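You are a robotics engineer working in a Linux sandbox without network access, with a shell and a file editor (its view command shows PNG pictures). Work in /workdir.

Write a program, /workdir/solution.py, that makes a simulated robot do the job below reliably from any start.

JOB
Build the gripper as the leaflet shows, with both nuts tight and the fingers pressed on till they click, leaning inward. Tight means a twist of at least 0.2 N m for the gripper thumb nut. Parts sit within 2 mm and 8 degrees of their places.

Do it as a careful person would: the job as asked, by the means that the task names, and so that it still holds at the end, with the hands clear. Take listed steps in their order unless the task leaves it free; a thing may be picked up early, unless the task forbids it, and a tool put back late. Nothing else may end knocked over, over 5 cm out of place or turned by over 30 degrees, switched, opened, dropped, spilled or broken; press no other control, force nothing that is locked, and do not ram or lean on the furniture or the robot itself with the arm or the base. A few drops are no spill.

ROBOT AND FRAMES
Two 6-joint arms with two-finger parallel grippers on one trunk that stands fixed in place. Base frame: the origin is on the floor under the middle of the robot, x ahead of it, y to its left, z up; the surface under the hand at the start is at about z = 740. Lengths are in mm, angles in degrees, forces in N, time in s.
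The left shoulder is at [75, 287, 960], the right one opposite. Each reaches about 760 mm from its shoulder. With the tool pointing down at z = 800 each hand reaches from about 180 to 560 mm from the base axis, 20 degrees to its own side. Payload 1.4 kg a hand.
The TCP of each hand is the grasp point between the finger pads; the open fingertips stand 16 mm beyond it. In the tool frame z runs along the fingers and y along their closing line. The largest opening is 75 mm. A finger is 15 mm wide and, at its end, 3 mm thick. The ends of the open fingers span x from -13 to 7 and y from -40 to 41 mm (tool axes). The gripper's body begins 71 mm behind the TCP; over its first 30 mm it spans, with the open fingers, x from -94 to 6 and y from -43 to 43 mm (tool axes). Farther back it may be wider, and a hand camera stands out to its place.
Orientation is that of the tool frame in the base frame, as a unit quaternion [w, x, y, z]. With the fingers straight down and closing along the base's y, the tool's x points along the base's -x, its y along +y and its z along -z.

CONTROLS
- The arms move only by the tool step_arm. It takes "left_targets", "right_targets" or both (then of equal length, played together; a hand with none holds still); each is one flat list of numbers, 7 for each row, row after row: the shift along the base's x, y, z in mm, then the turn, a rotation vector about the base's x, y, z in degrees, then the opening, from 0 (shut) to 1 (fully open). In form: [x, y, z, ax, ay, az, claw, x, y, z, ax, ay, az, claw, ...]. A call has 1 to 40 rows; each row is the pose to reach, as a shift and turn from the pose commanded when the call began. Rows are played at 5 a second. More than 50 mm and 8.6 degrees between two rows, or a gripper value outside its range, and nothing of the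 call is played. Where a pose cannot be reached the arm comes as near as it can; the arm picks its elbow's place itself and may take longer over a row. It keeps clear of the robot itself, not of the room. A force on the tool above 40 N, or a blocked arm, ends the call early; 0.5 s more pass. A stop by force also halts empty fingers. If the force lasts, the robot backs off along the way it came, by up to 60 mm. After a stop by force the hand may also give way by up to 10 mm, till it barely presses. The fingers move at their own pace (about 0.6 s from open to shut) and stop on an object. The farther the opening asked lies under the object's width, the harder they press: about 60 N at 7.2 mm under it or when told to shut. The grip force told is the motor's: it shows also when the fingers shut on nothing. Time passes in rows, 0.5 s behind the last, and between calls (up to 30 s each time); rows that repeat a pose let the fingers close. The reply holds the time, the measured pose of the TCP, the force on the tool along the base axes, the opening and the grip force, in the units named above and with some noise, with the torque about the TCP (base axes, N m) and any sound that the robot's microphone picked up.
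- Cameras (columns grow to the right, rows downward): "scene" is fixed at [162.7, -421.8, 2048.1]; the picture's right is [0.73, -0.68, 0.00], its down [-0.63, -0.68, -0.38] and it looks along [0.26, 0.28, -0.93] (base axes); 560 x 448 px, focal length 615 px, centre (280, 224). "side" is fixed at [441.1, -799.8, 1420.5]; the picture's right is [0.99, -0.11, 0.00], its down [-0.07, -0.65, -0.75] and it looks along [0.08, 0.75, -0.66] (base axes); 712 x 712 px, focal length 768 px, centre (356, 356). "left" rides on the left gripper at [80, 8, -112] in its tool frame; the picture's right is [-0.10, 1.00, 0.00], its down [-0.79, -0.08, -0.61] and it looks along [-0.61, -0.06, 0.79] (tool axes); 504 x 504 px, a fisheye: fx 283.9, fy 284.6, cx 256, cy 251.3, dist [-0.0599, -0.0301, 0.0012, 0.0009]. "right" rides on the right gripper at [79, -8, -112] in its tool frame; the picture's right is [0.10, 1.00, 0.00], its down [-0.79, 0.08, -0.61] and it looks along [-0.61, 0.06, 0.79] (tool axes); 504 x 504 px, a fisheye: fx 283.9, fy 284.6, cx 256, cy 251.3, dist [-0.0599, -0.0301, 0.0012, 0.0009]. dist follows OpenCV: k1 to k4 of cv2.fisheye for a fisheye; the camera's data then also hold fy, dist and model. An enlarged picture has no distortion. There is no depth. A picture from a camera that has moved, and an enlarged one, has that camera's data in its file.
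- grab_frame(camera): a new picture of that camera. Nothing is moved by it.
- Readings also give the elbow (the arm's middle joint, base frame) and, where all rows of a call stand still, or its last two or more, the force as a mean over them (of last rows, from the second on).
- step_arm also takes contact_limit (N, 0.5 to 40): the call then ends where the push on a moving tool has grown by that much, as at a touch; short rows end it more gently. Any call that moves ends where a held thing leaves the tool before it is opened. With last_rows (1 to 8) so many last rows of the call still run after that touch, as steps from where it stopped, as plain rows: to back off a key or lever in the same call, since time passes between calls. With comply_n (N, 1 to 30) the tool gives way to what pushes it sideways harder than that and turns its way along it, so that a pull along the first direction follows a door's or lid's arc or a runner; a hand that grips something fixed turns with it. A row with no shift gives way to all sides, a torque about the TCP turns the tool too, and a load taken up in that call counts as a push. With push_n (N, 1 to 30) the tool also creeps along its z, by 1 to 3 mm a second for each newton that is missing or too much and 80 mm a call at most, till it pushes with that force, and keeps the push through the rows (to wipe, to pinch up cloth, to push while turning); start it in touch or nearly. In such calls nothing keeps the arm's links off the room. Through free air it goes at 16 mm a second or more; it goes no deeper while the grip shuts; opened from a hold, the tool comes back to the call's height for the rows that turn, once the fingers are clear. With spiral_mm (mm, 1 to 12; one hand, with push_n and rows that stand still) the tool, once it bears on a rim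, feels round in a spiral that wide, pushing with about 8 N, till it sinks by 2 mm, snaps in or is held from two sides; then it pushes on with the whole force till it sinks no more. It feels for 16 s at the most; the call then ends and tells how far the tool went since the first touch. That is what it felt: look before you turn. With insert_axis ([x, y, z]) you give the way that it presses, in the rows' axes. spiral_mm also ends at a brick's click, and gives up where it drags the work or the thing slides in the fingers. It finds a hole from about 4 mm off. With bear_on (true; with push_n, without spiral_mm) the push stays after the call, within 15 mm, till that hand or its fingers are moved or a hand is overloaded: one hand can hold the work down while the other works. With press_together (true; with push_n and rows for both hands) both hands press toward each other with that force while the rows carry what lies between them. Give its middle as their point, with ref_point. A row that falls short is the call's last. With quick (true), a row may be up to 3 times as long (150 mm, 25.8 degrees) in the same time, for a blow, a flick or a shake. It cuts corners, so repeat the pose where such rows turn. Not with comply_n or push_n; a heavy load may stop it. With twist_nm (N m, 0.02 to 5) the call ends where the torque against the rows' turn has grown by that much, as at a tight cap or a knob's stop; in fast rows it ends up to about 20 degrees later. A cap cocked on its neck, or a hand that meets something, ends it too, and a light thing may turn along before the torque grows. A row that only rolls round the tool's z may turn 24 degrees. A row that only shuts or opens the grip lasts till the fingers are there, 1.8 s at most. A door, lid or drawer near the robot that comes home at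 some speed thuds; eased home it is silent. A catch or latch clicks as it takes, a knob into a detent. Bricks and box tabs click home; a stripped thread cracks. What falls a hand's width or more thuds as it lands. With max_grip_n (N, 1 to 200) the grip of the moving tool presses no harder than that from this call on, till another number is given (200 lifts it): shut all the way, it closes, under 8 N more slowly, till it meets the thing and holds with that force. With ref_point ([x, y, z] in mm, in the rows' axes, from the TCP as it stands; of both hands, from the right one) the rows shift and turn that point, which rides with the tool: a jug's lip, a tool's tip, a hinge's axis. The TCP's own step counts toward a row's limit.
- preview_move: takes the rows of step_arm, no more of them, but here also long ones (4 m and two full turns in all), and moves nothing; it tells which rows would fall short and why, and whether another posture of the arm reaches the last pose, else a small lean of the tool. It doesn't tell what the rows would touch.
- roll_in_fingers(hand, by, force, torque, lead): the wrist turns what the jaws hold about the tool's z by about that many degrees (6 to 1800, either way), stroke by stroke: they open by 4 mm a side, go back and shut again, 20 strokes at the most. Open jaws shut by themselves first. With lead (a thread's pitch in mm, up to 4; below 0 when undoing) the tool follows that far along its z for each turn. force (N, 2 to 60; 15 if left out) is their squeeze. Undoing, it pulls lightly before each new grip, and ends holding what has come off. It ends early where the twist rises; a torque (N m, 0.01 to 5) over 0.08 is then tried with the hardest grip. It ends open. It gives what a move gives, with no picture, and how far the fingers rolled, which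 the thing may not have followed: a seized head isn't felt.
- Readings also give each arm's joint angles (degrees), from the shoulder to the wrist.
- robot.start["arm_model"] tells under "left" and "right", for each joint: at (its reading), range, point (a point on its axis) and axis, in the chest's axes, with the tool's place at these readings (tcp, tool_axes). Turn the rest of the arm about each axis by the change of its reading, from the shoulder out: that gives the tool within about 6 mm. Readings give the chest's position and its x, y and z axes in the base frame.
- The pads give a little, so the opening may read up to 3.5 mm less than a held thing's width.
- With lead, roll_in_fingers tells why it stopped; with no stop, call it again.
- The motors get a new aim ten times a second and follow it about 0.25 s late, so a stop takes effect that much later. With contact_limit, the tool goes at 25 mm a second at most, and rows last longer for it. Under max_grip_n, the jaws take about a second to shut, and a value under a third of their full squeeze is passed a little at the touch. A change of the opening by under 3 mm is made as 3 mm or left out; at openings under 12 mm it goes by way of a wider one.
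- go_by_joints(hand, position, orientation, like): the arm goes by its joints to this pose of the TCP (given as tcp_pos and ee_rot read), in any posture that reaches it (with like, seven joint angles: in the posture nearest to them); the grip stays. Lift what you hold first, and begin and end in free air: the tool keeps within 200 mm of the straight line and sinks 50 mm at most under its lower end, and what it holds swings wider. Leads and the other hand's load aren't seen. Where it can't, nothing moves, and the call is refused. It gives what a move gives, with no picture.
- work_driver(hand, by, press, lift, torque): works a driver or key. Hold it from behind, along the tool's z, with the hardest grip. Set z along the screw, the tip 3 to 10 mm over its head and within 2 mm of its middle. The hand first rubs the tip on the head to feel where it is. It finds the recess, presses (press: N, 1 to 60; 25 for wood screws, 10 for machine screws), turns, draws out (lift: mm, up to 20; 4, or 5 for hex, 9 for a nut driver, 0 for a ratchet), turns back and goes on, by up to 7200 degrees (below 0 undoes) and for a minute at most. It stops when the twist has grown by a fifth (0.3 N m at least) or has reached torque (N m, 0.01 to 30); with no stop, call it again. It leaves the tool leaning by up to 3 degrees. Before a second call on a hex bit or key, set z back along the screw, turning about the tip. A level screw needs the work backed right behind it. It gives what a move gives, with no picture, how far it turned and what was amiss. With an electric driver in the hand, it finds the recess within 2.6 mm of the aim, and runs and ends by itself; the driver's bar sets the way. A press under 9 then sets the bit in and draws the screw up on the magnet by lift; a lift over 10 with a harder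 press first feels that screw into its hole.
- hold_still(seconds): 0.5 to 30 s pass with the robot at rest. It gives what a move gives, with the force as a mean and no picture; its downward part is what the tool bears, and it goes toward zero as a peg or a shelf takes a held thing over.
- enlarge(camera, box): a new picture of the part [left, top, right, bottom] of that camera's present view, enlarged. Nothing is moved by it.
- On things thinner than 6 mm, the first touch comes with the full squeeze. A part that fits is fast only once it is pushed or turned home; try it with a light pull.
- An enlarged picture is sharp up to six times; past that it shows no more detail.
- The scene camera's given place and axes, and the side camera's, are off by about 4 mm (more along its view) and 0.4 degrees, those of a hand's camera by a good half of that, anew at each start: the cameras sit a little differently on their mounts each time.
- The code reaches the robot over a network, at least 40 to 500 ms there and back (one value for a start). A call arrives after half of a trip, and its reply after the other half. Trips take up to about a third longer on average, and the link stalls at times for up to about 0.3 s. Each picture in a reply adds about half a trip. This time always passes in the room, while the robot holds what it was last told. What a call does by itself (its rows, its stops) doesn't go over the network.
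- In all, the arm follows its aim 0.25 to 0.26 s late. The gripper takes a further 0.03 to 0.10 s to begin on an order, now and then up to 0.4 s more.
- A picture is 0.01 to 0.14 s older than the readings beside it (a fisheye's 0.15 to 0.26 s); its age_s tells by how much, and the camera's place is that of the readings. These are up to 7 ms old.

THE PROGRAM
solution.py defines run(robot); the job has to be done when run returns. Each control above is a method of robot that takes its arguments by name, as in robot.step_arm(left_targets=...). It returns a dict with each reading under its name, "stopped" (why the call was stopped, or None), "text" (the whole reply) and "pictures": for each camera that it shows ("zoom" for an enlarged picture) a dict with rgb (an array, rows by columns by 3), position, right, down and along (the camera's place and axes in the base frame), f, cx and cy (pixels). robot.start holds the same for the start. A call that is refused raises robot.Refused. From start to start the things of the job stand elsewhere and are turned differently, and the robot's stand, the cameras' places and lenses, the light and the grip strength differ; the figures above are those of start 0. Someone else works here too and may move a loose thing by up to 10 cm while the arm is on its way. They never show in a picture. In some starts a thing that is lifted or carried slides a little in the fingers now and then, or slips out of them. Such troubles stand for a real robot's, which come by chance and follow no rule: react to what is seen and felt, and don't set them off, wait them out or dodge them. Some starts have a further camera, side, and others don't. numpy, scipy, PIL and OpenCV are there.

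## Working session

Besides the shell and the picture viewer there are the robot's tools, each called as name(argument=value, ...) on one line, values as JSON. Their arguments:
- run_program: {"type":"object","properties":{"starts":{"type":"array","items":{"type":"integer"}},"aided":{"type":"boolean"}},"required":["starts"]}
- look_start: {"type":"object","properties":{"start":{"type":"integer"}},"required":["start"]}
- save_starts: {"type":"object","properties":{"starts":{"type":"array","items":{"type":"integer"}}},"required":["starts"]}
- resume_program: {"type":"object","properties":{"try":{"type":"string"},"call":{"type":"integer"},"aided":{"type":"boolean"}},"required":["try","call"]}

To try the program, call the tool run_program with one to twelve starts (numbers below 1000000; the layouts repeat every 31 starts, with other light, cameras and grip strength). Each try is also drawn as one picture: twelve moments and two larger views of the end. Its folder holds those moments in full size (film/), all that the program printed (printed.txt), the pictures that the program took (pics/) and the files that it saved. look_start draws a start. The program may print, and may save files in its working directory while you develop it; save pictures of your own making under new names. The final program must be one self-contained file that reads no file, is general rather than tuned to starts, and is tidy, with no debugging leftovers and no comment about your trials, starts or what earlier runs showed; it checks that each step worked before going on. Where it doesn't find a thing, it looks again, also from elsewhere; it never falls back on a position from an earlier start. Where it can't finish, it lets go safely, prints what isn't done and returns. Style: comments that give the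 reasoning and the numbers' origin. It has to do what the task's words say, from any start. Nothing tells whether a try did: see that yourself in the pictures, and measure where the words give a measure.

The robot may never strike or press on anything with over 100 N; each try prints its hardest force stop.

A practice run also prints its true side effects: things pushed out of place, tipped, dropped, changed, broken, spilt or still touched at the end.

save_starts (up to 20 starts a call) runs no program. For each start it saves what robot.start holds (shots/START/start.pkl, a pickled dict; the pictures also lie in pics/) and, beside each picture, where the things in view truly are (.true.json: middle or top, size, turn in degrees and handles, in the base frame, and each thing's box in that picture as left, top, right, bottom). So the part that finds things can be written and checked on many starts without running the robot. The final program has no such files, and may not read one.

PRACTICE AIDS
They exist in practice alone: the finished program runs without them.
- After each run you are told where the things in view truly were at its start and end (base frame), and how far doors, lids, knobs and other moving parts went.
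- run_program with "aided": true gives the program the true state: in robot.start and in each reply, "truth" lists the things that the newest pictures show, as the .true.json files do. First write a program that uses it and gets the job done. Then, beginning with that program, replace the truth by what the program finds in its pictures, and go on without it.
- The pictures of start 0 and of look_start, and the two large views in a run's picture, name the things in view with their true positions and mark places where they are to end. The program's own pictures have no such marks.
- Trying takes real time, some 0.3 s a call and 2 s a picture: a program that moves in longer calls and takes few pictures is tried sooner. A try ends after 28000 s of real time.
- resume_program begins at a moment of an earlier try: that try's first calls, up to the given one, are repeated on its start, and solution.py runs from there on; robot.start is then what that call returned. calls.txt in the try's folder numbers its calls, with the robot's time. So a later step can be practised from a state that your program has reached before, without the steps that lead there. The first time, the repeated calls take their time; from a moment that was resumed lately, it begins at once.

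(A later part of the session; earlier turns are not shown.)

```bash
cd /workdir; ls; wc -l src/*; cat sol_drop.py; cat sol_dev_full.py
```

```text
__pycache__
an1.py
an10.py
an11.py
an12.py
an13.py
an14.py
an15.py
an16.py
an17.py
an18.py
an19.py
an2.py
an20.py
an21.py
an22.py
an23.py
an24.py
an25.py
an26.py
an27.py
an28.py
an29.py
an3.py
an4.py
an5.py
an6.py
an7.py
an8.py
an9.py
build.py
cal11.pkl
cal38.pkl
cols.pkl
dev.py
devarm.py
dimfit.py
dims1.py
dims2.py
dims3.py
dims4.py
dims5.py
dims6.py
e1.py
ed.py
fl.py
jl.py
jp.py
kin0.py
lg.sh
log.txt
lv.sh
lz.sh
mc1.txt
mc2.txt
mont.py
o1.txt
o2.txt
ov.sh
picmap.py
pics
plot.py
rect_leaf.py
runs
shots
sol_built.py
sol_dev_full.py
sol_drop.py
solution.py
src
src_bak1
src_bak2
src_bak3
src_bak4
src_bak5
src_bak6
start0
t1.py
t10.py
t11.py
t12.py
t13.py
t14.py
t2.py
t3.py
t4.py
t5.py
t6.py
t7.py
t8.py
t9.py
t_mc.py
t_plan1010.py
t_trays.py
tipviews.pkl
tl.sh
truth.py
v2.py
vz.py
vz2.py
      0 src/__pycache__
    104 src/a_geom.py
    193 src/b_shape.py
    234 src/c_view.py
    101 src/d_parts.py
     79 src/e_kin.py
     86 src/f_belief.py
    388 src/g_arm.py
    104 src/h_grasp.py
     10 src/header.txt
    169 src/i_scene.py
    237 src/j_plan.py
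    325 src/k_skill.py
    341 src/l_find.py
    498 src/m_job.py
   2869 total
import sys; sys.path.insert(0,'/workdir')
from dev import *
@guarded
def run(robot):
    STATE['cap']=1100
    rng=np.random.default_rng(int(abs(robot.start['left_tcp_pos'][0])*10+abs(robot.start['right_tcp_pos'][1])*1000))
    scene=Scene(robot); agenda(scene)
    insist(scene,get_ready)
    names=list(rng.permutation(['finger','tip','nut','spacer','slider','pinion','servo','frame','cover','finger','tip','finger']))
    goals=[level(320,0,830,yaw) for yaw in range(0,360,45)]
    for name in names[:5]:
        mine=[]
        def take_it(scene):
            search_with_hands(scene)
            others=[t for t in scene.children(None) if t.name==name and mine and t is not mine[0]]
            for t in others: t.name='x'+t.name; PAINTS[t.name]=PAINTS[name]
            try: tr=bring(scene,name,goals,10)
            finally:
                for t in others: t.name=name
            mine[:]=[tr.thing,tr.arm]
        for k in range(2):
            mark(scene,'cycle %s %d'%(name,k))
            try: insist(scene,take_it)
            except Trouble: note('GAVE UP',name); print('GAVE UP',name); break
            if k: print('recovered',name,STATE['calls'])
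            thing,arm=mine
            if k:
                put_aside(scene,arm,thing); arm.open(arm.held_width+12); lies=resting(thing,thing.pose,MAT_Z); thing.lay(lies,3,5); let_go(arm,arm.opening,60); break
            tray=scene.trays[arm.side<0]
            for _ in range(100):
                off=rng.uniform(-0.5,0.5)*thing.shape.radius
                p=apply(tray.pose,[rng.uniform(-90,90),-124+off,0]) if rng.random()<0.5 else apply(tray.pose,[arm.side*(119+off),rng.uniform(-110,30),0])
                place=level(*p[:2],MAT_Z+rng.uniform(35,65),rng.uniform(0,360))@pose(turn=rot(Z*0))
                tool=place@inv(thing.local)
                if np.isfinite(arm.strain(tool)) and arm.strain(tool)<3 and clearance(hand_shapes(tool,60)+[(thing.shape,place)],scene.obstacles(thing),10)>8: break
            travel(scene,arm,tool,pace=0.8)
            note('DROP',name,thing.pose[:3,3]); arm.open(arm.held_width+14); thing.lose()
            for remedy in (*(partial(clear_hand,arm=a) for a in scene.arms),survey):
                try: remedy(scene)
                except Trouble as t: note('TROUBLE2',t)
            r=robot.grab_frame(camera='scene'); note('LOST',[t.name for t in scene.lost])
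            true_gap(thing)
            print('dropped',name,'lost' if thing.is_lost else 'found',thing.pose[2,:3].round(2),STATE['calls'])
import sys; sys.path.insert(0,'/workdir')
from dev import *
@guarded
def run(robot):
    work(Scene(robot))wc: src/__pycache__: Is a directory
```

```bash
cd /workdir; cat src/l_find.py
```

```text
from k_skill import *
# ---------------------------------------------------------------------------------------------
# Finding things anew: by their colours and outlines in a view of the table from above, and then
# by their edges
# ---------------------------------------------------------------------------------------------
MAT_COLOUR = np.array([-0.41, 0.12, -0.31])      # red, blue and brightness, as TopView.paint has them
PAINTS = {"body": "light", "servo": "dark", "spacer": "brass", "frame": "blue", "pinion": "brass",
          "slider": "light", "cover": "dark", "nut": "brass", "finger": "light", "tip": "orange"}


class TopView:
    """Pictures of one camera, thrown onto the table's plane. Rows run along x, columns along y."""

    def __init__(self, camera, pictures, low, high, pitch, farthest=np.inf):
        self.eye, self.low, self.pitch = camera[:3, 3], np.array(low, float), pitch
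        cells = np.stack(np.meshgrid(*(np.arange(n) for n in (high - self.low) / pitch), indexing="ij"), -1)
        self.points = self.point(cells)
        self.rgb, self.seen = np.zeros(self.points.shape, np.float32), np.zeros(cells.shape[:2], bool)
        ahead = apply(inv(camera), self.points)
        for picture in pictures:
            pixels = picture.project(ahead)
            shown = picture.shows(pixels, 2) & (ahead[..., 2] > 20) & (np.linalg.norm(ahead, axis=-1) < farthest)
            smooth = cv2.GaussianBlur(picture.rgb.astype(np.float32), (0, 0), 0.7)
            self.rgb[shown] = cv2.remap(smooth, pixels.astype(np.float32), None, cv2.INTER_LINEAR)[shown]
            self.seen |= shown
        # The mat is green; all else here is grey or has at least as much red as green, or is blue.
        r, g, b = np.moveaxis(self.rgb + 1, -1, 0)
        self.is_mat = self.seen & (g - r > 0.08 * (r + g + b)) & (b < 1.3 * g)

    def point(self, cell):
        flat = self.low + self.pitch * np.asarray(cell, float)
        return np.concatenate([flat, np.full(flat.shape[:-1] + (1,), MAT_Z + TRAY_FLOOR)], -1)

    def cells(self, points):
        """Where points of the room show."""
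        flat = self.eye[:2] + (points[:, :2] - self.eye[:2]) * (
            (self.eye[2] - MAT_Z - TRAY_FLOOR) / (self.eye[2] - points[:, 2:]))
        return (flat - self.low) / self.pitch

    def outline(self, parts, first=(0, 0), size=None):
        """For each cell of the view, or of a window in it, which of some (shape, pose) covers it:
        the uppermost, counted from 1."""
        covered = np.zeros(self.seen.shape if size is None else size, np.uint8)
        solids = [(number, apply(place, solid.corners))
                  for number, (shape, place) in enumerate(parts, 1) for solid in shape.solids]
        for number, corners in sorted(solids, key=lambda solid: solid[1][:, 2].max()):
            cells = np.round(16 * (self.cells(corners) - first)[:, ::-1]).astype(np.int32)
            cv2.fillConvexPoly(covered, cv2.convexHull(cells), number, shift=4)
        return covered

    def blank(self, cells, colours):
        """Takes these colours out of some cells and out of their next neighbours."""
        self.paints[(cv2.dilate(np.uint8(cells), np.ones((5, 5))) > 0) & np.isin(self.paints, colours)] = ""

    def paint(self, trays):
        """Sorts the cells by colour. Colours are taken as logarithms and against the trays' beige,
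        which takes out the light and the camera's cast; the limits lie between the clusters that
        the parts form in enlarged pictures."""
        r, g, b = np.moveaxis(np.log(self.rgb + 8), -1, 0)
        colours = np.stack([r - g, b - g, (r + g + b) / 3], -1)
        in_tray = self.seen & (self.outline([(tray.shape, tray.pose) for tray in trays]) > 0)
        colours -= np.median(colours[self.is_mat], 0) - MAT_COLOUR
        is_beige = in_tray & (np.abs(colours[..., :2]).max(-1) < 0.06)
        if is_beige.sum() > 2000:
            colours[..., :2] -= np.median(colours[is_beige], 0)[:2]
        red, blue, bright = np.moveaxis(colours, -1, 0)
        is_mat = (red < -0.22) & (blue < 0.3)
        greyness = blue + 0.3 * red      # nil for beige, for the mat and for blends of the two
        # The light falls off across the table; shadows are left out of the reckoning of that.
        is_plain = is_lit = self.seen & (is_mat | is_beige & (greyness < 0.02))
        plain = bright - MAT_COLOUR[2] * is_mat
        for _ in range(3):
            total, share = (cv2.blur(np.float32(v * is_lit), (201, 201)) for v in (plain, 1))
            light = total / np.maximum(share, 0.01)
            is_lit = is_plain & (plain > light - 0.05)
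        bright = bright - light
        rules = {"blue": blue > 0.3,
                 "mat": is_mat,
                 "brass": (blue < -0.2) & (red < -0.55 * blue),
                 "orange": (blue < -0.2) & (red < -1.8 * blue),
                 "dark": (red > 0.15) | (bright < -0.5) & (greyness > 0.03),
                 "light": (greyness > 0.035) | (bright > 0.12) & (greyness > 0.015) | ~in_tray}
        self.paints = np.select([~self.seen, *rules.values()], ["", *rules], "beige")


def table_of(scene):
    """The corners of the part of the mat on which things may lie."""
    return np.array([200, scene.middle - 560]), np.array([690, scene.middle + 560])


def guess_trays(onlooker, middle=None):
    """The two places where a tray's outline is best filled with something else and ringed by mat.
    At first they stand square; later one may have been pushed to anywhere near their middle."""
    view = TopView(onlooker.camera.pose, [onlooker.shoot()], (200, -800), (850, 800), 4.0)
    other = (view.seen * (1 - 2.0 * view.is_mat)).astype(np.float32)
    offsets = np.stack(np.meshgrid(*[np.arange(-38, 39) * view.pitch] * 2, indexing="ij"), -1)
    most_yaw, aside = (9, 0) if middle is None else (45, view.points[..., 1] - middle)
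    yaws, scores = np.arange(-most_yaw, most_yaw + 1, 3.0) - 90, []
    for yaw in yaws:
        outside = (np.abs(offsets @ rot(Z * yaw)[:2, :2]) - SHAPES["tray"].half[:2]).max(-1)
        pattern = np.where(np.abs(outside) < 14, -np.sign(outside), 0.2 * (outside < 0))
        scores.append(cv2.filter2D(other, -1, pattern.astype(np.float32), borderType=cv2.BORDER_CONSTANT))
    # The trays stand on the mat between the robot's stand and the leaflet.
    is_barred = (np.abs(view.points[..., 0] - 500) > 130) | (np.abs(aside) > 380)
    scores, places = np.array(scores) - 1e4 * is_barred, []
    for _ in range(2):
        k, *cell = np.unravel_index(scores.argmax(), scores.shape)
        places.append(level(*view.point(cell)[:2], MAT_Z, yaws[k]))
        scores[:, np.linalg.norm(view.points - view.point(cell), axis=-1) < 240] = -1e5
    return sorted(places, key=lambda place: -place[1, 3])


def colours_of(scene, thing):
    return [PAINTS[t.name] for t in (thing, *scene.children(thing))]


def ground(scene, view, cell, name):
    """The point under a part whose middle shows in that cell: on the table, or on what is built."""
    far = view.point(cell)
    way = (view.eye - far) / (view.eye - far)[2]
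    if not scene.body.is_lost:
        points = far + np.arange(90, 10, -0.5)[:, None] * way - 8 * Z
        hits = np.any([shape.contains(apply(inv(place), points))
                       for shape, place in scene.shapes_of(scene.body, scene.body.pose)], 0)
        if hits.any():
            return points[hits.argmax()]
    return far + way * (scene.floor(far + 8 * way, name) - far[2])


def outline_matches(scene, view, thing, patch):
    """The ways in which the thing may lie in a patch of cells, as (score, pose). The score is near
    1 where its outline is filled with its colour, has none of that round it and covers the patch."""
    cells = np.argwhere(patch)
    middle = ground(scene, view, cells.mean(0), thing.name)
    reach = int(2 * thing.shape.radius / view.pitch) + 30
    first, last = cells.min(0) - reach, cells.max(0) + reach + 1
    paints, patch = (np.pad(a, reach)[first[0] + reach:last[0] + reach, first[1] + reach:last[1] + reach]
                     for a in (view.paints, patch))
    own = np.isin(paints, colours_of(scene, thing))
    # A slider's shaded sides look like the tray.
    filling = own - 0.6 * (paints == "mat") - (0.1 if thing.name == "slider" else 0.6) * (paints == "beige")
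    found = []
    for rest in thing.kind.rests[:1 if thing is scene.body else None]:
        period = 360 / sum((rest @ alike @ inv(rest))[2, 2] > 0.99 for alike in thing.kind.alike)
        ring = []
        for yaw in np.arange(0, period, min(200 / thing.shape.radius, 7.5) if period > 20 else period):
            place = level(*middle, yaw) @ rest
            parts = scene.shapes_of(thing, place)
            spread = view.cells(np.vstack([apply(at, shape.corners) for shape, at in parts]))
            corner, size = np.floor(spread.min(0)).astype(int) - 5, np.ptp(spread, axis=0).astype(int) + 12
            inside = np.float32(view.outline(parts, corner, np.minimum(size, last - first)) > 0)
            if not 0.3 * inside.sum() < len(cells) < 5 * inside.sum():
                continue
            around = cv2.dilate(inside, np.ones((9, 9))) - cv2.dilate(inside, np.ones((3, 3)))
            filled, spilled, covered = (cv2.matchTemplate(np.float32(values), pattern, cv2.TM_CCORR)
                                        for values, pattern in ((filling, inside), (own, around), (patch, inside)))
            scores = 0.6 * (filled - 0.7 * spilled) / inside.sum() + 0.4 * covered / len(cells)
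            best = np.unravel_index(scores.argmax(), scores.shape)
            # The nearer a part is to the eye, the less it has to move for a cell.
            nearness = (view.eye - apply(place, thing.shape.middle))[2] / (view.eye[2] - MAT_Z - TRAY_FLOOR)
            ring.append((scores.max(), shifted(place, np.r_[first + best - corner, 0] * view.pitch * nearness)))
        peaks = [match for k, match in enumerate(ring)
                 if match[0] >= max(ring[k - 1][0], ring[(k + 1) % len(ring)][0], 0.4)]
        found += sorted(peaks, key=lambda match: -match[0])[:int(np.ceil(period / 70))]
    return found


class Relief:
    """The heights of all that a fallen part may have come to lie on, in cells of 1 mm."""

    def __init__(self, scene):
        self.low, high = table_of(scene)
        self.heights = np.full(np.int32(high - self.low), MAT_Z, np.float32)
        for tray in scene.trays:
            self.cover(apply(tray.pose, RIM.corners))
            self.cover(apply(tray.pose, RIM.holes[0].corners * [1, 1, 0] + Z * TRAY_FLOOR))
        parts = [(RAILS, scene.trays[1].pose)] + [(thing.shape, thing.pose) for thing in scene.things]
        solids = [apply(place, solid.corners) for shape, place in parts for solid in shape.solids]
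        for corners in sorted(solids, key=lambda corners: corners[:, 2].max()):
            self.cover(corners)

    def cells(self, points):
        return np.int32(np.clip(points[:, :2] - self.low + 0.5, 0, np.array(self.heights.shape) - 1))

    def cover(self, corners):
        cv2.fillConvexPoly(self.heights, cv2.convexHull(self.cells(corners)[:, ::-1].copy()), corners[:, 2].max())

    def prop(self, thing, place):
        """Lets a thing down there and tips it for as long as that lets its weight sink. Tells by
        how much this ends higher, and the pose."""
        weight = apply(place, thing.kind.weight_at)

        def laid(turn):
            points = apply(turned(place, turn, weight), thing.shape.skin)
            return (self.heights[tuple(self.cells(points).T)] - points[:, 2]).max(), tuple(turn)

        best = laid(np.zeros(3))
        for _ in range(20 * (best[0] > 2)):
            best = min(best, *(laid(best[1] + rot(Z * way) @ X * 2) for way in range(0, 360, 20)))
        return best[0], shifted(turned(place, best[1], weight), Z * best[0])

    def leaning(self, thing, place, eye):
        """The pose in which a thing that seems to lie flat there is in fact propped up on something
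        else, and so nearer to the eye. None if nothing is under it."""
        if self.prop(thing, place)[0] > 2:
            ray = eye - place[:3, 3]
            tries = [(mm, *self.prop(thing, shifted(place, ray * [1, 1, 0] * mm / ray[2]))) for mm in (3, 7, 11)]
            return min(tries, key=lambda one: abs(one[0] - one[1]))[2]


def examine(scene, viewer, view, things, patch):
    """What a patch may be. Tells an enlarged picture of it, and for some names (merit, pose)."""
    matches = [(score, thing, place) for thing in things
               for score, place in outline_matches(scene, view, thing, patch)]
    if not matches:
        return None, {}
    matches.sort(key=lambda match: -match[0])
    top, thing, place = matches[0]
    middle, radius = apply(place, thing.shape.middle), thing.shape.radius
    picture = viewer.zoom(middle + (radius + 12) * np.vstack([np.eye(3), -np.eye(3)]))
    merits, relief = {}, Relief(scene)
    for score, thing, flat in matches[:16]:
        if score < top - 0.25 or norm(apply(flat, thing.shape.middle) - middle) > radius:
            continue
        for place, tilt in ((flat, 0.3), (relief.leaning(thing, flat, view.eye), 4)):
            if place is None:
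                continue
            axes = carried(pose(turn=place[:3, :3].T))
            doubt = axes @ doubts(2, 2, 0.3, tilt, tilt, 200 / thing.shape.radius) @ axes.T
            fit = locate([picture], inv(viewer.camera.pose) @ place, scene.shapes_of(thing, np.eye(4)),
                         [], doubt, thing.shape.middle)
            place = viewer.camera.pose @ fit.where
            overlap = -clearance([(thing.shape, place)], scene.obstacles(thing), 0)
            # Where it is hard to tell, a part is taken to stand upright and free, as nearly all come.
            merit = (fit.quality + 0.5 * score + 0.05 * (flat[2, 2] > 0.99) - 0.1 * (flat[2, 2] < -0.99)
                     - 0.01 * tilt - 0.1 * (overlap > 2.5))
            note("    hyp", thing.name, score, fit.quality, fit.count, place[:3, 3], place[2, :3], yaw_of(place), tilt, overlap, merit)
            if fit.quality > 0.4 and merit > merits.get(thing.name, (0.7,))[0]:
                merits[thing.name] = merit, place
    return picture, merits


def search(scene, viewer, view):
    """Looks for the lost parts among the patches of colour that no known thing accounts for."""
    if view.is_mat.sum() < 2000:
        return
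    view.paint(scene.trays)
    known = [thing for thing in scene.things if not (thing.parent is scene.body and scene.body.is_lost)]
    expected = np.array([""] + [PAINTS[thing.name] for thing in known])[
        view.outline([(thing.shape, thing.pose) for thing in known])]
    for colour in set(PAINTS.values()):
        view.blank(expected == colour, [colour])
    lost, sites = scene.lost, []
    for colour in dict.fromkeys(PAINTS[thing.name] for thing in lost):
        things = {thing.name: thing for thing in lost if PAINTS[thing.name] == colour}
        colours = [c for thing in things.values() for c in colours_of(scene, thing)]
        tried = np.zeros(view.seen.shape, bool)
        for _ in range(25):
            left = cv2.medianBlur(np.uint8(np.isin(view.paints, colours) & ~tried), 3)
            left = cv2.morphologyEx(left, cv2.MORPH_OPEN, np.ones((3, 3)))
            count, labels, stats, _ = cv2.connectedComponentsWithStats(left)
            areas = stats[1:, cv2.CC_STAT_AREA] * view.pitch ** 2
            if count < 2 or areas.max() < 70:      # a third of what a spacer covers
                break
            patch = labels == areas.argmax() + 1
            note("  patch", colour, areas.max(), view.point(np.argwhere(patch).mean(0)))
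            picture, merits = examine(scene, viewer, view, things.values(), patch)
            if merits:
                sites.append((picture, merits))
                name = max(merits, key=lambda name: merits[name][0])
                view.blank(view.outline(scene.shapes_of(things[name], merits[name][1])), ["light", "dark", *colours])
            else:
                tried |= patch
    worth = np.array([[merits.get(thing.name, (0,))[0] for _, merits in sites] for thing in lost])
    for row, column in zip(*linear_sum_assignment(worth, maximize=True)) if sites else ():
        if worth[row, column]:
            thing, (picture, merits) = lost[row], sites[column]
            place = merits[thing.name][1]
            flat = resting(thing, place, scene.floor(apply(place, thing.shape.middle), thing.name))
            is_propped = np.abs(gap(flat, place)[2:]).max() > 3
            thing.lay(place if is_propped else flat, 15, 4)
            thing.blur(is_propped * thing.in_own_axes(doubts(0, 0, 2, 4, 4, 0), place[:3, 3]))
            if not scene.measure(viewer.camera, [picture], thing, scene.children(thing)):
                thing.lose()
            note("FOUND", thing.name, worth[row, column], thing.pose[:3, 3], thing.pose[2, :3], yaw_of(thing.pose))


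def search_from_hand(scene, arm):
    view = TopView(arm.camera.pose, [arm.shoot()], *table_of(scene), 1.0, farthest=520)
    search(scene, arm, view)


def viewpoint(arm, point, height, unlike=None):
    """The easiest upright tool pose over a point, turned well away from another pose if so asked."""
    tools = np.array([within_reach(arm, level(*point[:2], height, yaw) @ pose(turn=rot(Y * 180)))
                      for yaw in range(0, 360, 15)])
    costs = arm.strain(tools) + np.linalg.norm(tools[:, :2, 3] - point[:2], axis=1) / 10
    heading = arm.pose[:3, 0] if unlike is None else -unlike[:3, 0]
    costs -= 2 * tools[:, :3, 0] @ heading
    return tools[costs.argmin()] if np.isfinite(costs.min()) else None


def find_trays(scene):
    for onlooker in scene.onlookers:
        if any(tray.is_lost for tray in scene.trays):
            for tray, place in zip(scene.trays, guess_trays(onlooker, scene.middle)):
                if tray.is_lost:
                    tray.lay(place, 15, 3)
                    picture = onlooker.zoom(corners_of(tray, 20))
                    tray.is_lost = not scene.measure(onlooker.camera, [picture], tray, least=0.35)


def survey(scene):
    """Checks that all loose things lie where they are thought to, and looks for those that don't."""
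    for arm in scene.arms:
        park(scene, arm)
    first = scene.onlookers[0]
    for thing in scene.trays + scene.children(None):
        if not thing.is_lost and not scene.measure(first.camera, [first.zoom(corners_of(thing, 25))], thing,
                                                   scene.children(thing), thing.sliding(4, 6), LEAST_QUALITY):
            thing.lose()
    find_trays(scene)
    low, high = table_of(scene)
    points = np.array(list(product(*map(np.linspace, low, high, (25, 55)), [MAT_Z])))
    for onlooker in scene.onlookers:
        if scene.lost:
            search(scene, onlooker, TopView(onlooker.camera.pose, onlooker.tiles(points), low, high, 1.0))


def search_with_hands(scene):
    """From over the place where a lost part was last, and then from over all the table."""
    low, high = table_of(scene)
    low, high = low + [100, 200], high - [190, 200]
    last = [np.clip(thing.pose[:2, 3], low, high) for thing in scene.lost if thing.pose[2, 3] > 0]
    for point in last + list(product((high[0], low[0]), np.linspace(low[1], high[1], 5))):
        arm = scene.arms[int(point[1] < 0)]
        tool = viewpoint(arm, np.array(point), 930)
        if scene.lost and tool is not None:
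            park(scene, arm.other)
            travel(scene, arm, tool, MOST_OPENING)
            search_from_hand(scene, arm)
```

```bash
cd /workdir; cat src/m_job.py
```

```text
from l_find import *
# ---------------------------------------------------------------------------------------------
# The job
# ---------------------------------------------------------------------------------------------
BENCH = (320.0, 0.0)      # here both hands reach all of the gripper with their tools upright
SLIDER_X = 26.0           # where the leaflet shows the sliders' posts
THREAD, PITCH = 7.4, 1.25      # a nut rests this far over the cover till its thread takes
FULL_TURN = 360 * THREAD / PITCH + 60      # with what the hand loses to play in its strokes
# The wrist's friction reads as 0.1 N m, so the 0.2 N m that are asked for are safely passed at this
# reading. Not far beyond it, the whole gripper turns on the mat.
TIGHT = 0.36
SEATED = doubts(0.3, 0.3, 0.2, 0.3, 0.3, 0.5)      # the play of a part in its seat
# The leaflet's steps in their order: the part, how many, what it goes on, its place in the frame of
# that, how far over this place the two first meet, and the most N that it is pressed on with.
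STEPS = [("servo", 1, "body", (-10, 0, 16), 24, 0),
         ("spacer", 2, "body", (STUD_X, 0, 40), 48.3, 0),
         ("frame", 1, "body", (0, 0, 52), 36.3, 0),
         ("pinion", 1, "servo", (10, 0, 42), 10.5, 0),
         ("slider", 2, "frame", (0, 0, 6), 10.5, 0),
         ("cover", 1, "body", (0, 0, 68.6), 20.2, 0),
         ("nut", 2, "body", (STUD_X, 0, 74.6 + THREAD), 13.7 - THREAD, 0),
         ("finger", 2, "slider", (0, 0, 18), 12.8, 32),
         ("tip", 2, "finger", (-8, 0, 36), 21, 22)]


class Seat:
    """The place of one part. side tells the body's two ends apart; part is what has been put there."""

    def __init__(self, scene, side, name, mate, offset, entry, push):
        self.scene, self.side, self.name, self.mate_name = scene, side, name, mate
        self.offset, self.entry, self.push = np.array(offset, float), entry, push
        # From this height a part drops home by itself, or is guided well enough to be pressed on.
        self.enough = entry - 4 if push else min(4.5, entry - 3)
        self.alike, self.part, self.arm, self.has_clicked, self.turned = np.eye(4), None, None, False, 0.0

    def built(self, name, side=1):
        return (self.scene.seats.get((name, side)) or self.scene.seats[name, 1]).part

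    @property
    def mate(self):
        return self.scene.body if self.mate_name == "body" else self.built(self.mate_name, self.side)

    @property
    def plain(self):
        body, mate = self.scene.body.pose, self.mate.pose
        if self.mate_name == "body":
            return body @ pose(self.offset * [self.side, 1, 1])
        if self.name == "pinion":
            # Square to the frame, its teeth take the sliders just where they belong.
            return pose(apply(mate, self.offset), self.built("frame").pose[:3, :3])
        if self.name == "slider":
            guide = mate @ level(*self.offset, 180 * (mate[:3, 0] @ body[:3, 0] * self.side < 0))
            gear = inv(guide) @ self.built("pinion").pose
            # The first one's teeth go between the pinion's; the second has to mirror the first.
            twin = self.built("slider", -self.side)
            out = (gear[0, 3] - (inv(guide) @ twin.pose)[0, 3] if twin
                   else SLIDER_X - PINION_RADIUS * np.radians(wrap(yaw_of(gear), 22.5)))
            return guide @ level(gear[0, 3] + out, 0, 0)
        return mate @ pose(self.offset)

    @property
    def pose(self):
        return self.plain @ self.alike

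    @property
    def alikes(self):
        return [alike for alike in KINDS[self.name].alike if alike[2, 2] > 0]

    def miss(self, thing):
        return thing.pose[:3, 3] - self.plain[:3, 3]

    def guides(self, thing):
        """Whether the thing is far enough in to go nowhere else."""
        return norm(self.miss(thing)[:2]) < 2 and self.miss(thing)[2] < self.entry - 3.5


def orient(scene, arm):
    """At first the hand may be 30 mm from where it is read. A wide view of all things ties it to them."""
    tray = scene.trays[arm.side < 0]
    park(scene, arm.other)
    for x, z in ((400, 960), (470, 890)):
        turn = rot(Z * 20 * arm.side * (z < 900)) @ rot(Y * 170)
        travel(scene, arm, within_reach(arm, pose((x, 0.8 * tray.pose[1, 3], z), turn)), MOST_OPENING)
        if not arm.is_calibrated:
            scene.calibrate_mount(arm)
        if not scene.measure(arm.camera, [arm.shoot()], tray, scene.things, loose=1.0, least=0.2):
            raise NotSeen("the trays aren't seen from the hand")
    if not arm.is_calibrated:
        raise NotSeen(f"the {arm.hand} jaws aren't seen")


def get_ready(scene):
    first = scene.onlookers[0]
    scene.middle = np.mean([place[1, 3] for place in guess_trays(first)])
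    for arm in scene.arms:
        # A forearm needs 150 mm from the wall.
        arm.set_park(np.clip(arm.side * scene.middle + 450 - abs(arm.chain.shoulder[1]), 40, 175))
    survey(scene)
    for arm in scene.arms:
        if not arm.is_calibrated:
            scene.calibrate_mount(arm)
        orient(scene, arm)


def bring(scene, name, goals, rise):
    """Gets a loose part into a hand that can take it to one of the goals. Tells the last transfer."""
    things = [thing for thing in scene.children(None) if thing.name == name]
    if not things:
        raise NotSeen(f"no {name} is seen")
    # One that has come to lie on the body has to go first.
    things = [thing for thing in things if corners_of(thing)[:, 2].min() > MAT_Z + 20] or things
    for _ in range(5):
        transfers = [plan(scene, thing, goals, rise) for thing in things]
        transfer = min(filter(None, transfers), key=lambda transfer: transfer.cost, default=None)
        if transfer is None:
            for thing in things:
                thing.lose()
            raise Trouble(f"neither hand can take the {name}")
        thing, things = transfer.thing, [transfer.thing]
        note("PLAN", thing.name, transfer.arm.hand, "cost", transfer.cost, "width", transfer.width, "goal", transfer.goal, "tilt", tilt_of(thing.pose @ transfer.alike @ transfer.grasp), tilt_of(transfer.place @ transfer.grasp))
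        grip(scene, transfer)
        lift(scene, transfer.arm, thing)
        if transfer.goal is not None:
            return transfer
        set_down(scene, transfer.arm, thing, transfer.place)
    raise Trouble(f"the {name} doesn't come to lie as planned")


def fetch_body(scene):
    """Sets it on the bench, if it isn't there and can still be gripped from above."""
    body = scene.body
    is_there = norm(body.pose[:2, 3] - BENCH) < 45 and abs(wrap(yaw_of(body.pose) - 90, 180)) < 50
    goals = [level(*BENCH, MAT_Z, yaw) for yaw in (90, -90)]
    if body.is_lost or not is_there and (not scene.children(body) or plan(scene, body, goals, 10)):
        transfer = bring(scene, "body", goals, 10)
        set_down(scene, transfer.arm, body, transfer.place)


def take(scene, seat):
    transfer = bring(scene, seat.name, [seat.plain @ alike for alike in seat.alikes], seat.entry)
    seat.arm, seat.alike, seat.has_clicked = transfer.arm, seat.alikes[transfer.goal], False
    mark(scene, "held " + seat.name)
    return transfer.thing


def take_again(scene, seat):
    """Grips the part where it has stuck."""
    thing = seat.part
    transfer = plan(scene, thing, [seat.plain @ alike for alike in seat.alikes], 0)
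    if transfer is None:
        raise Trouble(f"neither hand can take the {seat.name}")
    grip(scene, transfer)
    seat.part, seat.arm = None, transfer.arm
    check_grip(scene, seat.arm, thing)
    seat.alike = min(seat.alikes, key=lambda alike: norm(gap(seat.plain @ alike, thing.pose)[3:]))
    return thing


def put_in(scene, seat, thing):
    arm = seat.arm
    arm.heard.clear()

    def has_clicked():
        seat.has_clicked |= any("snap" in line or "click" in line for line in arm.heard)
        return seat.has_clicked

    free = fit_in(scene, arm, thing, seat)
    if seat.push:
        press_home(arm, seat.push, has_clicked)
        has_clicked()
    arm.relax(free)
    seat.part = thing
    release(scene, arm, thing, scene.body, seat.pose, np.zeros((6, 6)), SEATED)


def look_at_seat(scene, seat, unlike=None):
    """Measures the part in its seat; with unlike, from another side than that tool pose does."""
    arm, thing = seat.arm, seat.part
    if unlike is not None or norm((arm.pose - seat.pose)[:2, 3]) > 50:
        park(scene, arm.other)
        tool = viewpoint(arm, seat.pose[:3, 3], top_of_body(scene) + JAW_END + 22, unlike)
        travel(scene, arm, arm.pose if tool is None else tool, MOST_OPENING)
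    survey_body(scene, arm)
    stray = doubts(0.3, 0.3, max(4, seat.entry / 3), 1.5, 1.5, 1.5) + running(scene, thing, 2 * (seat.name in SLIDING))
    picture = arm.zoom(corners_of(thing, 22))
    fit = scene.measure(arm.camera, [picture], thing, stray=stray, least=LEAST_QUALITY)
    if seat.miss(thing)[2] < -1.5:
        # Nothing lies deeper than its seat, so the fit has taken other edges for the part's own.
        thing.hand_over(scene.body, seat.pose, np.zeros((6, 6)), SEATED)
        fit = scene.measure(arm.camera, [picture], thing, least=LEAST_QUALITY)
    return fit


def is_seated(scene, seat):
    """The job allows 2 mm. One view can't tell a rise from a shift, so a doubtful one gets a second."""
    thing, is_seen = seat.part, False
    for unlike, most in ((None, 1.0), (seat.arm.pose, 1.5)):
        is_seen |= bool(look_at_seat(scene, seat, unlike))
        miss = seat.miss(thing)
        note("BUILT", thing.name, is_seen, gap(seat.pose, thing.pose), seat.has_clicked)
        # A slider may run with the pinion, but the second must not be a tooth (4.7 mm) off the first.
        may_run = seat.name == "slider" and seat.built("slider", -seat.side) is None
        if is_seen and miss[2] < most and norm(miss[:2]) < (4 if may_run else 2.3):
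            return True
    if not is_seen:
        seat.part = None
        thing.lose()
        raise NotSeen(f"the {seat.name} isn't seen in its place")
    return False


def build_in(scene, seat):
    if seat.part is None:
        put_in(scene, seat, take(scene, seat))
    for tries_left in (2, 1, 0):
        # A finger that looks home but wasn't heard to click gets one more push.
        if is_seated(scene, seat) and (seat.name != "finger" or seat.has_clicked or tries_left < 2):
            return
        if tries_left:
            thing = take_again(scene, seat)
            if not seat.guides(thing):
                lift(scene, seat.arm, thing)
            put_in(scene, seat, thing)
    raise Trouble(f"the {seat.name} doesn't sit right")


# ----- the nuts

def nut_grip(seat, yaw, height):
    """The upright tool with its jaws' ends that far over a nut's seat."""
    return level(*seat.plain[:3, 3], yaw) @ pose((PAD_X, 0, height + JAW_END), rot(Y * 180))


def stroke_range(seat):
    """The yaws at the two ends of the longest clockwise stroke that the arm can make there."""
    yaws = np.arange(0, -720, -5.0)
    fine = seat.arm.strain(np.array([nut_grip(seat, yaw, 8) for yaw in yaws])) < 2
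    runs = np.split(np.arange(len(yaws)), np.flatnonzero(np.diff(fine)) + 1)
    longest = max(runs, key=lambda run: len(run) * fine[run[0]])
    if not fine[longest[0]] or len(longest) < 12:
        raise Trouble("the hand can't turn the nut there")
    return yaws[longest[0]], max(yaws[longest[-1]], yaws[longest[0]] - 240)


def turn_nut(seat, by, pace=1.0, **options):
    """Clockwise about the stud. Tells if the twist stopped it."""
    arm = seat.arm
    start, count = arm.pose, int(np.ceil(by / (0.9 * ROW_DEGREES * pace)))
    try:
        arm.follow([shifted(turned(start, -Z * angle, seat.plain[:3, 3]), -Z * PITCH * angle / 360)
                    for angle in np.linspace(0, by, count + 1)[1:]], pace=pace, **options)
    except Stopped:
        return True
    finally:
        seat.turned += wrap(yaw_of(start) - yaw_of(arm.pose) - 130) + 130
    return False


def start_nut(scene, seat):
    """Sets a nut on its stud and gives it the first turn while the push lasts."""
    nut = take(scene, seat)
    first, last = stroke_range(seat)
    seat.alike = min(seat.alikes, key=lambda alike: norm(gap(seat.plain @ alike @ inv(nut.local),
                                                             nut_grip(seat, first - 8, 0))[3:]))
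    free = fit_in(scene, seat.arm, nut, seat)
    seat.turned = 0.0
    turn_nut(seat, first - last - 16)
    seat.arm.relax(free)
    seat.part = nut
    nut.hand_over(scene.body, shifted(seat.plain, -0.5 * Z), np.zeros((6, 6)), doubts(0.1, 0.1, 1, 0.3, 0.3, 0.01))


def look_at_nut(scene, seat):
    """Measures the nut and the body, which a tight nut may have dragged round with it."""
    arm, nut, body = seat.arm, seat.part, scene.body
    stud, rest = seat.plain[:3, 3], [thing for thing in scene.children(body) if thing is not nut]
    nut.blur(doubts(0.01, 0.01, 0.5, 0.01, 0.01, 0.01))
    body.blur(body.sliding(1, 1))
    picture = arm.zoom(corners_of(nut, 25))
    for drag in (0, 10, 10, 10, 10, 10):
        body.nominal = turned(body.nominal, -Z * drag, stud)
        stray = body.in_own_axes(doubts(4, 4, 0.05, 0.05, 0.05, 4), stud)
        if scene.measure(arm.camera, [picture], body, rest, stray, LEAST_QUALITY, loose=0.1):
            break
    else:
        body.lose()
        raise NotSeen("the body isn't seen under the nut")
    # Once it has been seen to go down the thread, it can't have come off.
    is_on = seat.miss(nut)[2] < -1.5
    if not (scene.measure(arm.camera, [picture], nut, stray=doubts(0.01, 0.01, 2, 0.01, 0.01, 0.01)) or is_on):
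        seat.part = None
        nut.lose()
        raise NotSeen("the nut isn't seen on its stud")
    # Turns that didn't take it down, as seen within 2 mm, don't count.
    seat.turned = min(seat.turned, 360 * (2 - seat.miss(nut)[2]) / PITCH)


def regrip_nut(scene, seat, first):
    """Opens, swings back to the yaw first, and shuts on the nut again."""
    arm, nut = seat.arm, seat.part
    over = seat.miss(nut)[2] + 16
    if norm((arm.pose - nut.pose)[:2, 3]) > 25:
        park(scene, arm.other)
        travel(scene, arm, nut_grip(seat, first, over + 15), 40)
    else:
        arm.open(40)
        arm.glide(shifted(arm.pose, Z * 12))
        back = (first + 30 - (yaw_of(arm.pose) - 180)) % 360 - 30
        yaws = np.linspace(first - back, first, int(abs(back) / (1.8 * ROW_DEGREES)) + 2)[1:]
        arm.follow([nut_grip(seat, yaw, over) for yaw in yaws], pace=2)
    look_at_nut(scene, seat)
    arm.approach(nut_grip(seat, first, seat.miss(nut)[2] + 5), 0, 1.5)
    arm.shut(HARDEST_GRIP)
    note("NUT", seat.miss(nut), "body", scene.body.pose[:2, 3], yaw_of(scene.body.pose), arm.width)
    if not 20 < arm.width < 28:
        raise Trouble("the jaws missed the nut")


def tighten(seat):
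    """Turns in short steps, and tells the most twist that was read over three of them."""
    free, twists, means = seat.arm.lead, [], []
    while len(twists) < 16 and max(means, default=0) < TIGHT + 0.07 and max(means[:-3], default=0) < TIGHT:
        turn_nut(seat, 3)
        twists.append(seat.arm.twist)
        means.append(sum(twists[-3:]) / 3)
        note("more", seat.turned, seat.arm.twist, seat.arm.force)
    seat.arm.relax(free)
    return max(means)


def run_down(seat, stroke):
    """One stroke down the thread. Tells if the nut may be at its end. A stop comes 0.25 s late, so
    that is neared slowly; and it isn't passed by much, lest the whole gripper be swung round."""
    fast = np.clip(FULL_TURN - 90 - seat.turned, 0, stroke)
    slow = min(stroke - fast, max(FULL_TURN + 50 - seat.turned - fast, 45))
    is_stopped = any(turn_nut(seat, by, pace, twist_nm=0.25) for by, pace in ((fast, 2), (slow, 0.45)) if by > 5)
    note("stroke", is_stopped, seat.turned, seat.arm.twist, seat.arm.force)
    # A stop before the last turn comes from the arm's own friction.
    return is_stopped and is_down(seat) or seat.turned > FULL_TURN + 30


def is_down(seat):
    return seat.turned > FULL_TURN - 360 or seat.miss(seat.part)[2] < 1.5 - THREAD


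def screw_on(scene, seat):
    if seat.part is None:
        start_nut(scene, seat)
    first, last = stroke_range(seat)
    is_snug, enough = False, TIGHT
    for _ in range(int(2 * FULL_TURN / (first - last)) + 4):
        mark(scene, "stroke")
        regrip_nut(scene, seat, first)
        if not is_snug:
            is_snug = run_down(seat, first - last)
        elif tighten(seat) > enough:
            break
        else:
            is_snug, enough = False, max(enough - 0.03, 0.31)
    else:
        raise Trouble("the nut doesn't get tight")
    let_go(seat.arm, 40, 35)
    look_at_nut(scene, seat)
    note("NUT END", seat.miss(seat.part), seat.turned, "body", scene.body.pose[:2, 3], yaw_of(scene.body.pose))
    if not is_down(seat):
        raise Trouble("the nut is tight before it is down")


# ----- the last look

def centre_fingers(scene, seat):
    """Pressing on may have run the sliders along their guide. The jaws serve as a gauge: they shut
    on the two tips from outside, or open between them, to the width that these should have."""
    arm, body = seat.arm, scene.body
    tips = [seat.built("tip", side) for side in (1, -1)]
    tip_x = SLIDER_X + seat.offset[0]

    def tool(flip, height):
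        return body.pose @ level(0, 0, tips[0].local[2, 3] + 26 + height, flip) @ pose(
            (PAD_X, 0, JAW_END), rot(Y * 180))

    flip = min((90, -90), key=lambda flip: arm.strain(tool(flip, 25)))
    for tries_left in (2, 1, 0):
        park(scene, arm.other)
        travel(scene, arm, tool(flip, 25), MOST_OPENING)
        survey_body(scene, arm)
        picture = arm.zoom(np.vstack([corners_of(tip, 15) for tip in tips]))
        for tip in tips:
            tip.blur(running(scene, tip, 1))
            scene.measure(arm.camera, [picture], tip)
        off = np.mean([abs(tip.local[0, 3]) for tip in tips]) - tip_x
        note("CENTRE", off, [tip.local[:3, 3] for tip in tips])
        if abs(off) < (0.8 if tries_left else 1.5):
            return
        if tries_left:
            # A tip is 13.6 mm thick, and a jaw 3.4 mm where it meets one.
            gauge = 2 * tip_x + 13.6 if off > 0 else 2 * tip_x - 13.6 - 2 * 3.4
            clear = gauge + 2 * off + 6 * np.sign(off)
            arm.open(clear)
            arm.approach(tool(flip, -7), 11, 0.6)
            arm.approach(tool(flip, -7), 0, 0.4)
            arm.open(gauge)
            let_go(arm, gauge + 6 * np.sign(off), 30)
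            for part in scene.children(body):
                if part.name in SLIDING:
                    part.nominal = shifted(part.nominal, -X * off * np.sign(part.local[0, 3]))
    raise Trouble("the sliders don't sit at their places")


# ----- when something goes wrong

def clear_hand(scene, arm):
    """Puts down what the hand still holds, opens it and takes it up."""
    for thing in scene.children(arm):
        for _ in range(3):
            try:
                arm.play([arm.aim], rest=3)
                put_aside(scene, arm, thing)
                break
            except Slipped:
                break
            except Trouble as trouble:
                print(f"  ({trouble})")
        arm.open(arm.held_width + 12 if arm.held_width else arm.opening)
        seats = [seat for seat in scene.seats.values() if seat.name == thing.name and seat.arm is arm
                 and seat.part is None and norm(seat.miss(thing)[:2]) < 3]
        if seats:
            # Right over its seat, it may well have dropped into it.
            seats[0].part = thing
            thing.hand_over(scene.body, seats[0].pose, np.zeros((6, 6)), SEATED)
        else:
            thing.lose()
    if norm(gap(arm.pose, arm.parked)[:3]) > 40:
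        let_go(arm, max(arm.opening, arm.width + 12), max(885 - lowest(arm.pose, arm.width)[0], 10))
        if scene.lost and not scene.trays[0].is_lost:
            arm.open(MOST_OPENING)
            search_from_hand(scene, arm)


def insist(scene, step, *arguments):
    """Does a step. After trouble it clears the hands, looks at all things anew and begins again."""
    troubles = (Trouble, scene.robot.Refused)
    for tries_left in range(5, -1, -1):
        try:
            return step(scene, *arguments)
        except troubles as trouble:
            print(trouble)
            note("TROUBLE", trouble)
            mark(scene, "trouble")
        for remedy in (*(partial(clear_hand, arm=arm) for arm in scene.arms), survey):
            try:
                remedy(scene)
            except troubles as trouble:
                print(f"  ({trouble})")
                note("TROUBLE2", trouble)
    raise Trouble("it failed six times")


def mount(scene, seat):
    search_with_hands(scene)
    fetch_body(scene)
    for other in scene.seats.values():
        if other.part and other.part.parent is not scene.body:
            other.part = None
    for other in takewhile(lambda other: other is not seat, scene.seats.values()):
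        if other.part is None:
            build_in(scene, other)
    (screw_on if seat.name == "nut" else build_in)(scene, seat)


def park_both(scene):
    for arm in scene.arms:
        park(scene, arm)


def agenda(scene):
    for name, count, *how in STEPS:
        for side in (1, -1)[:count]:
            scene.seats.setdefault((name, side), Seat(scene, side, name, *how))
    return ([("finding the parts", get_ready)]
            + [(f"{name} {1 + (side < 0)}", mount, seat) for (name, side), seat in scene.seats.items()]
            + [("centring the sliders", centre_fingers, scene.seats["tip", -1]), ("parking the hands", park_both)])


def work(scene, first=0):
    steps = agenda(scene)
    for number, (label, *step) in list(enumerate(steps))[first:]:
        mark(scene, "step %d %s" % (number, label))
        try:
            insist(scene, *step)
        except Trouble:
            print("Not done:", ", ".join(label for label, *_ in steps[number:-1]))
            return
    print("The gripper is built.")


def mark(scene, label):
    pass
```

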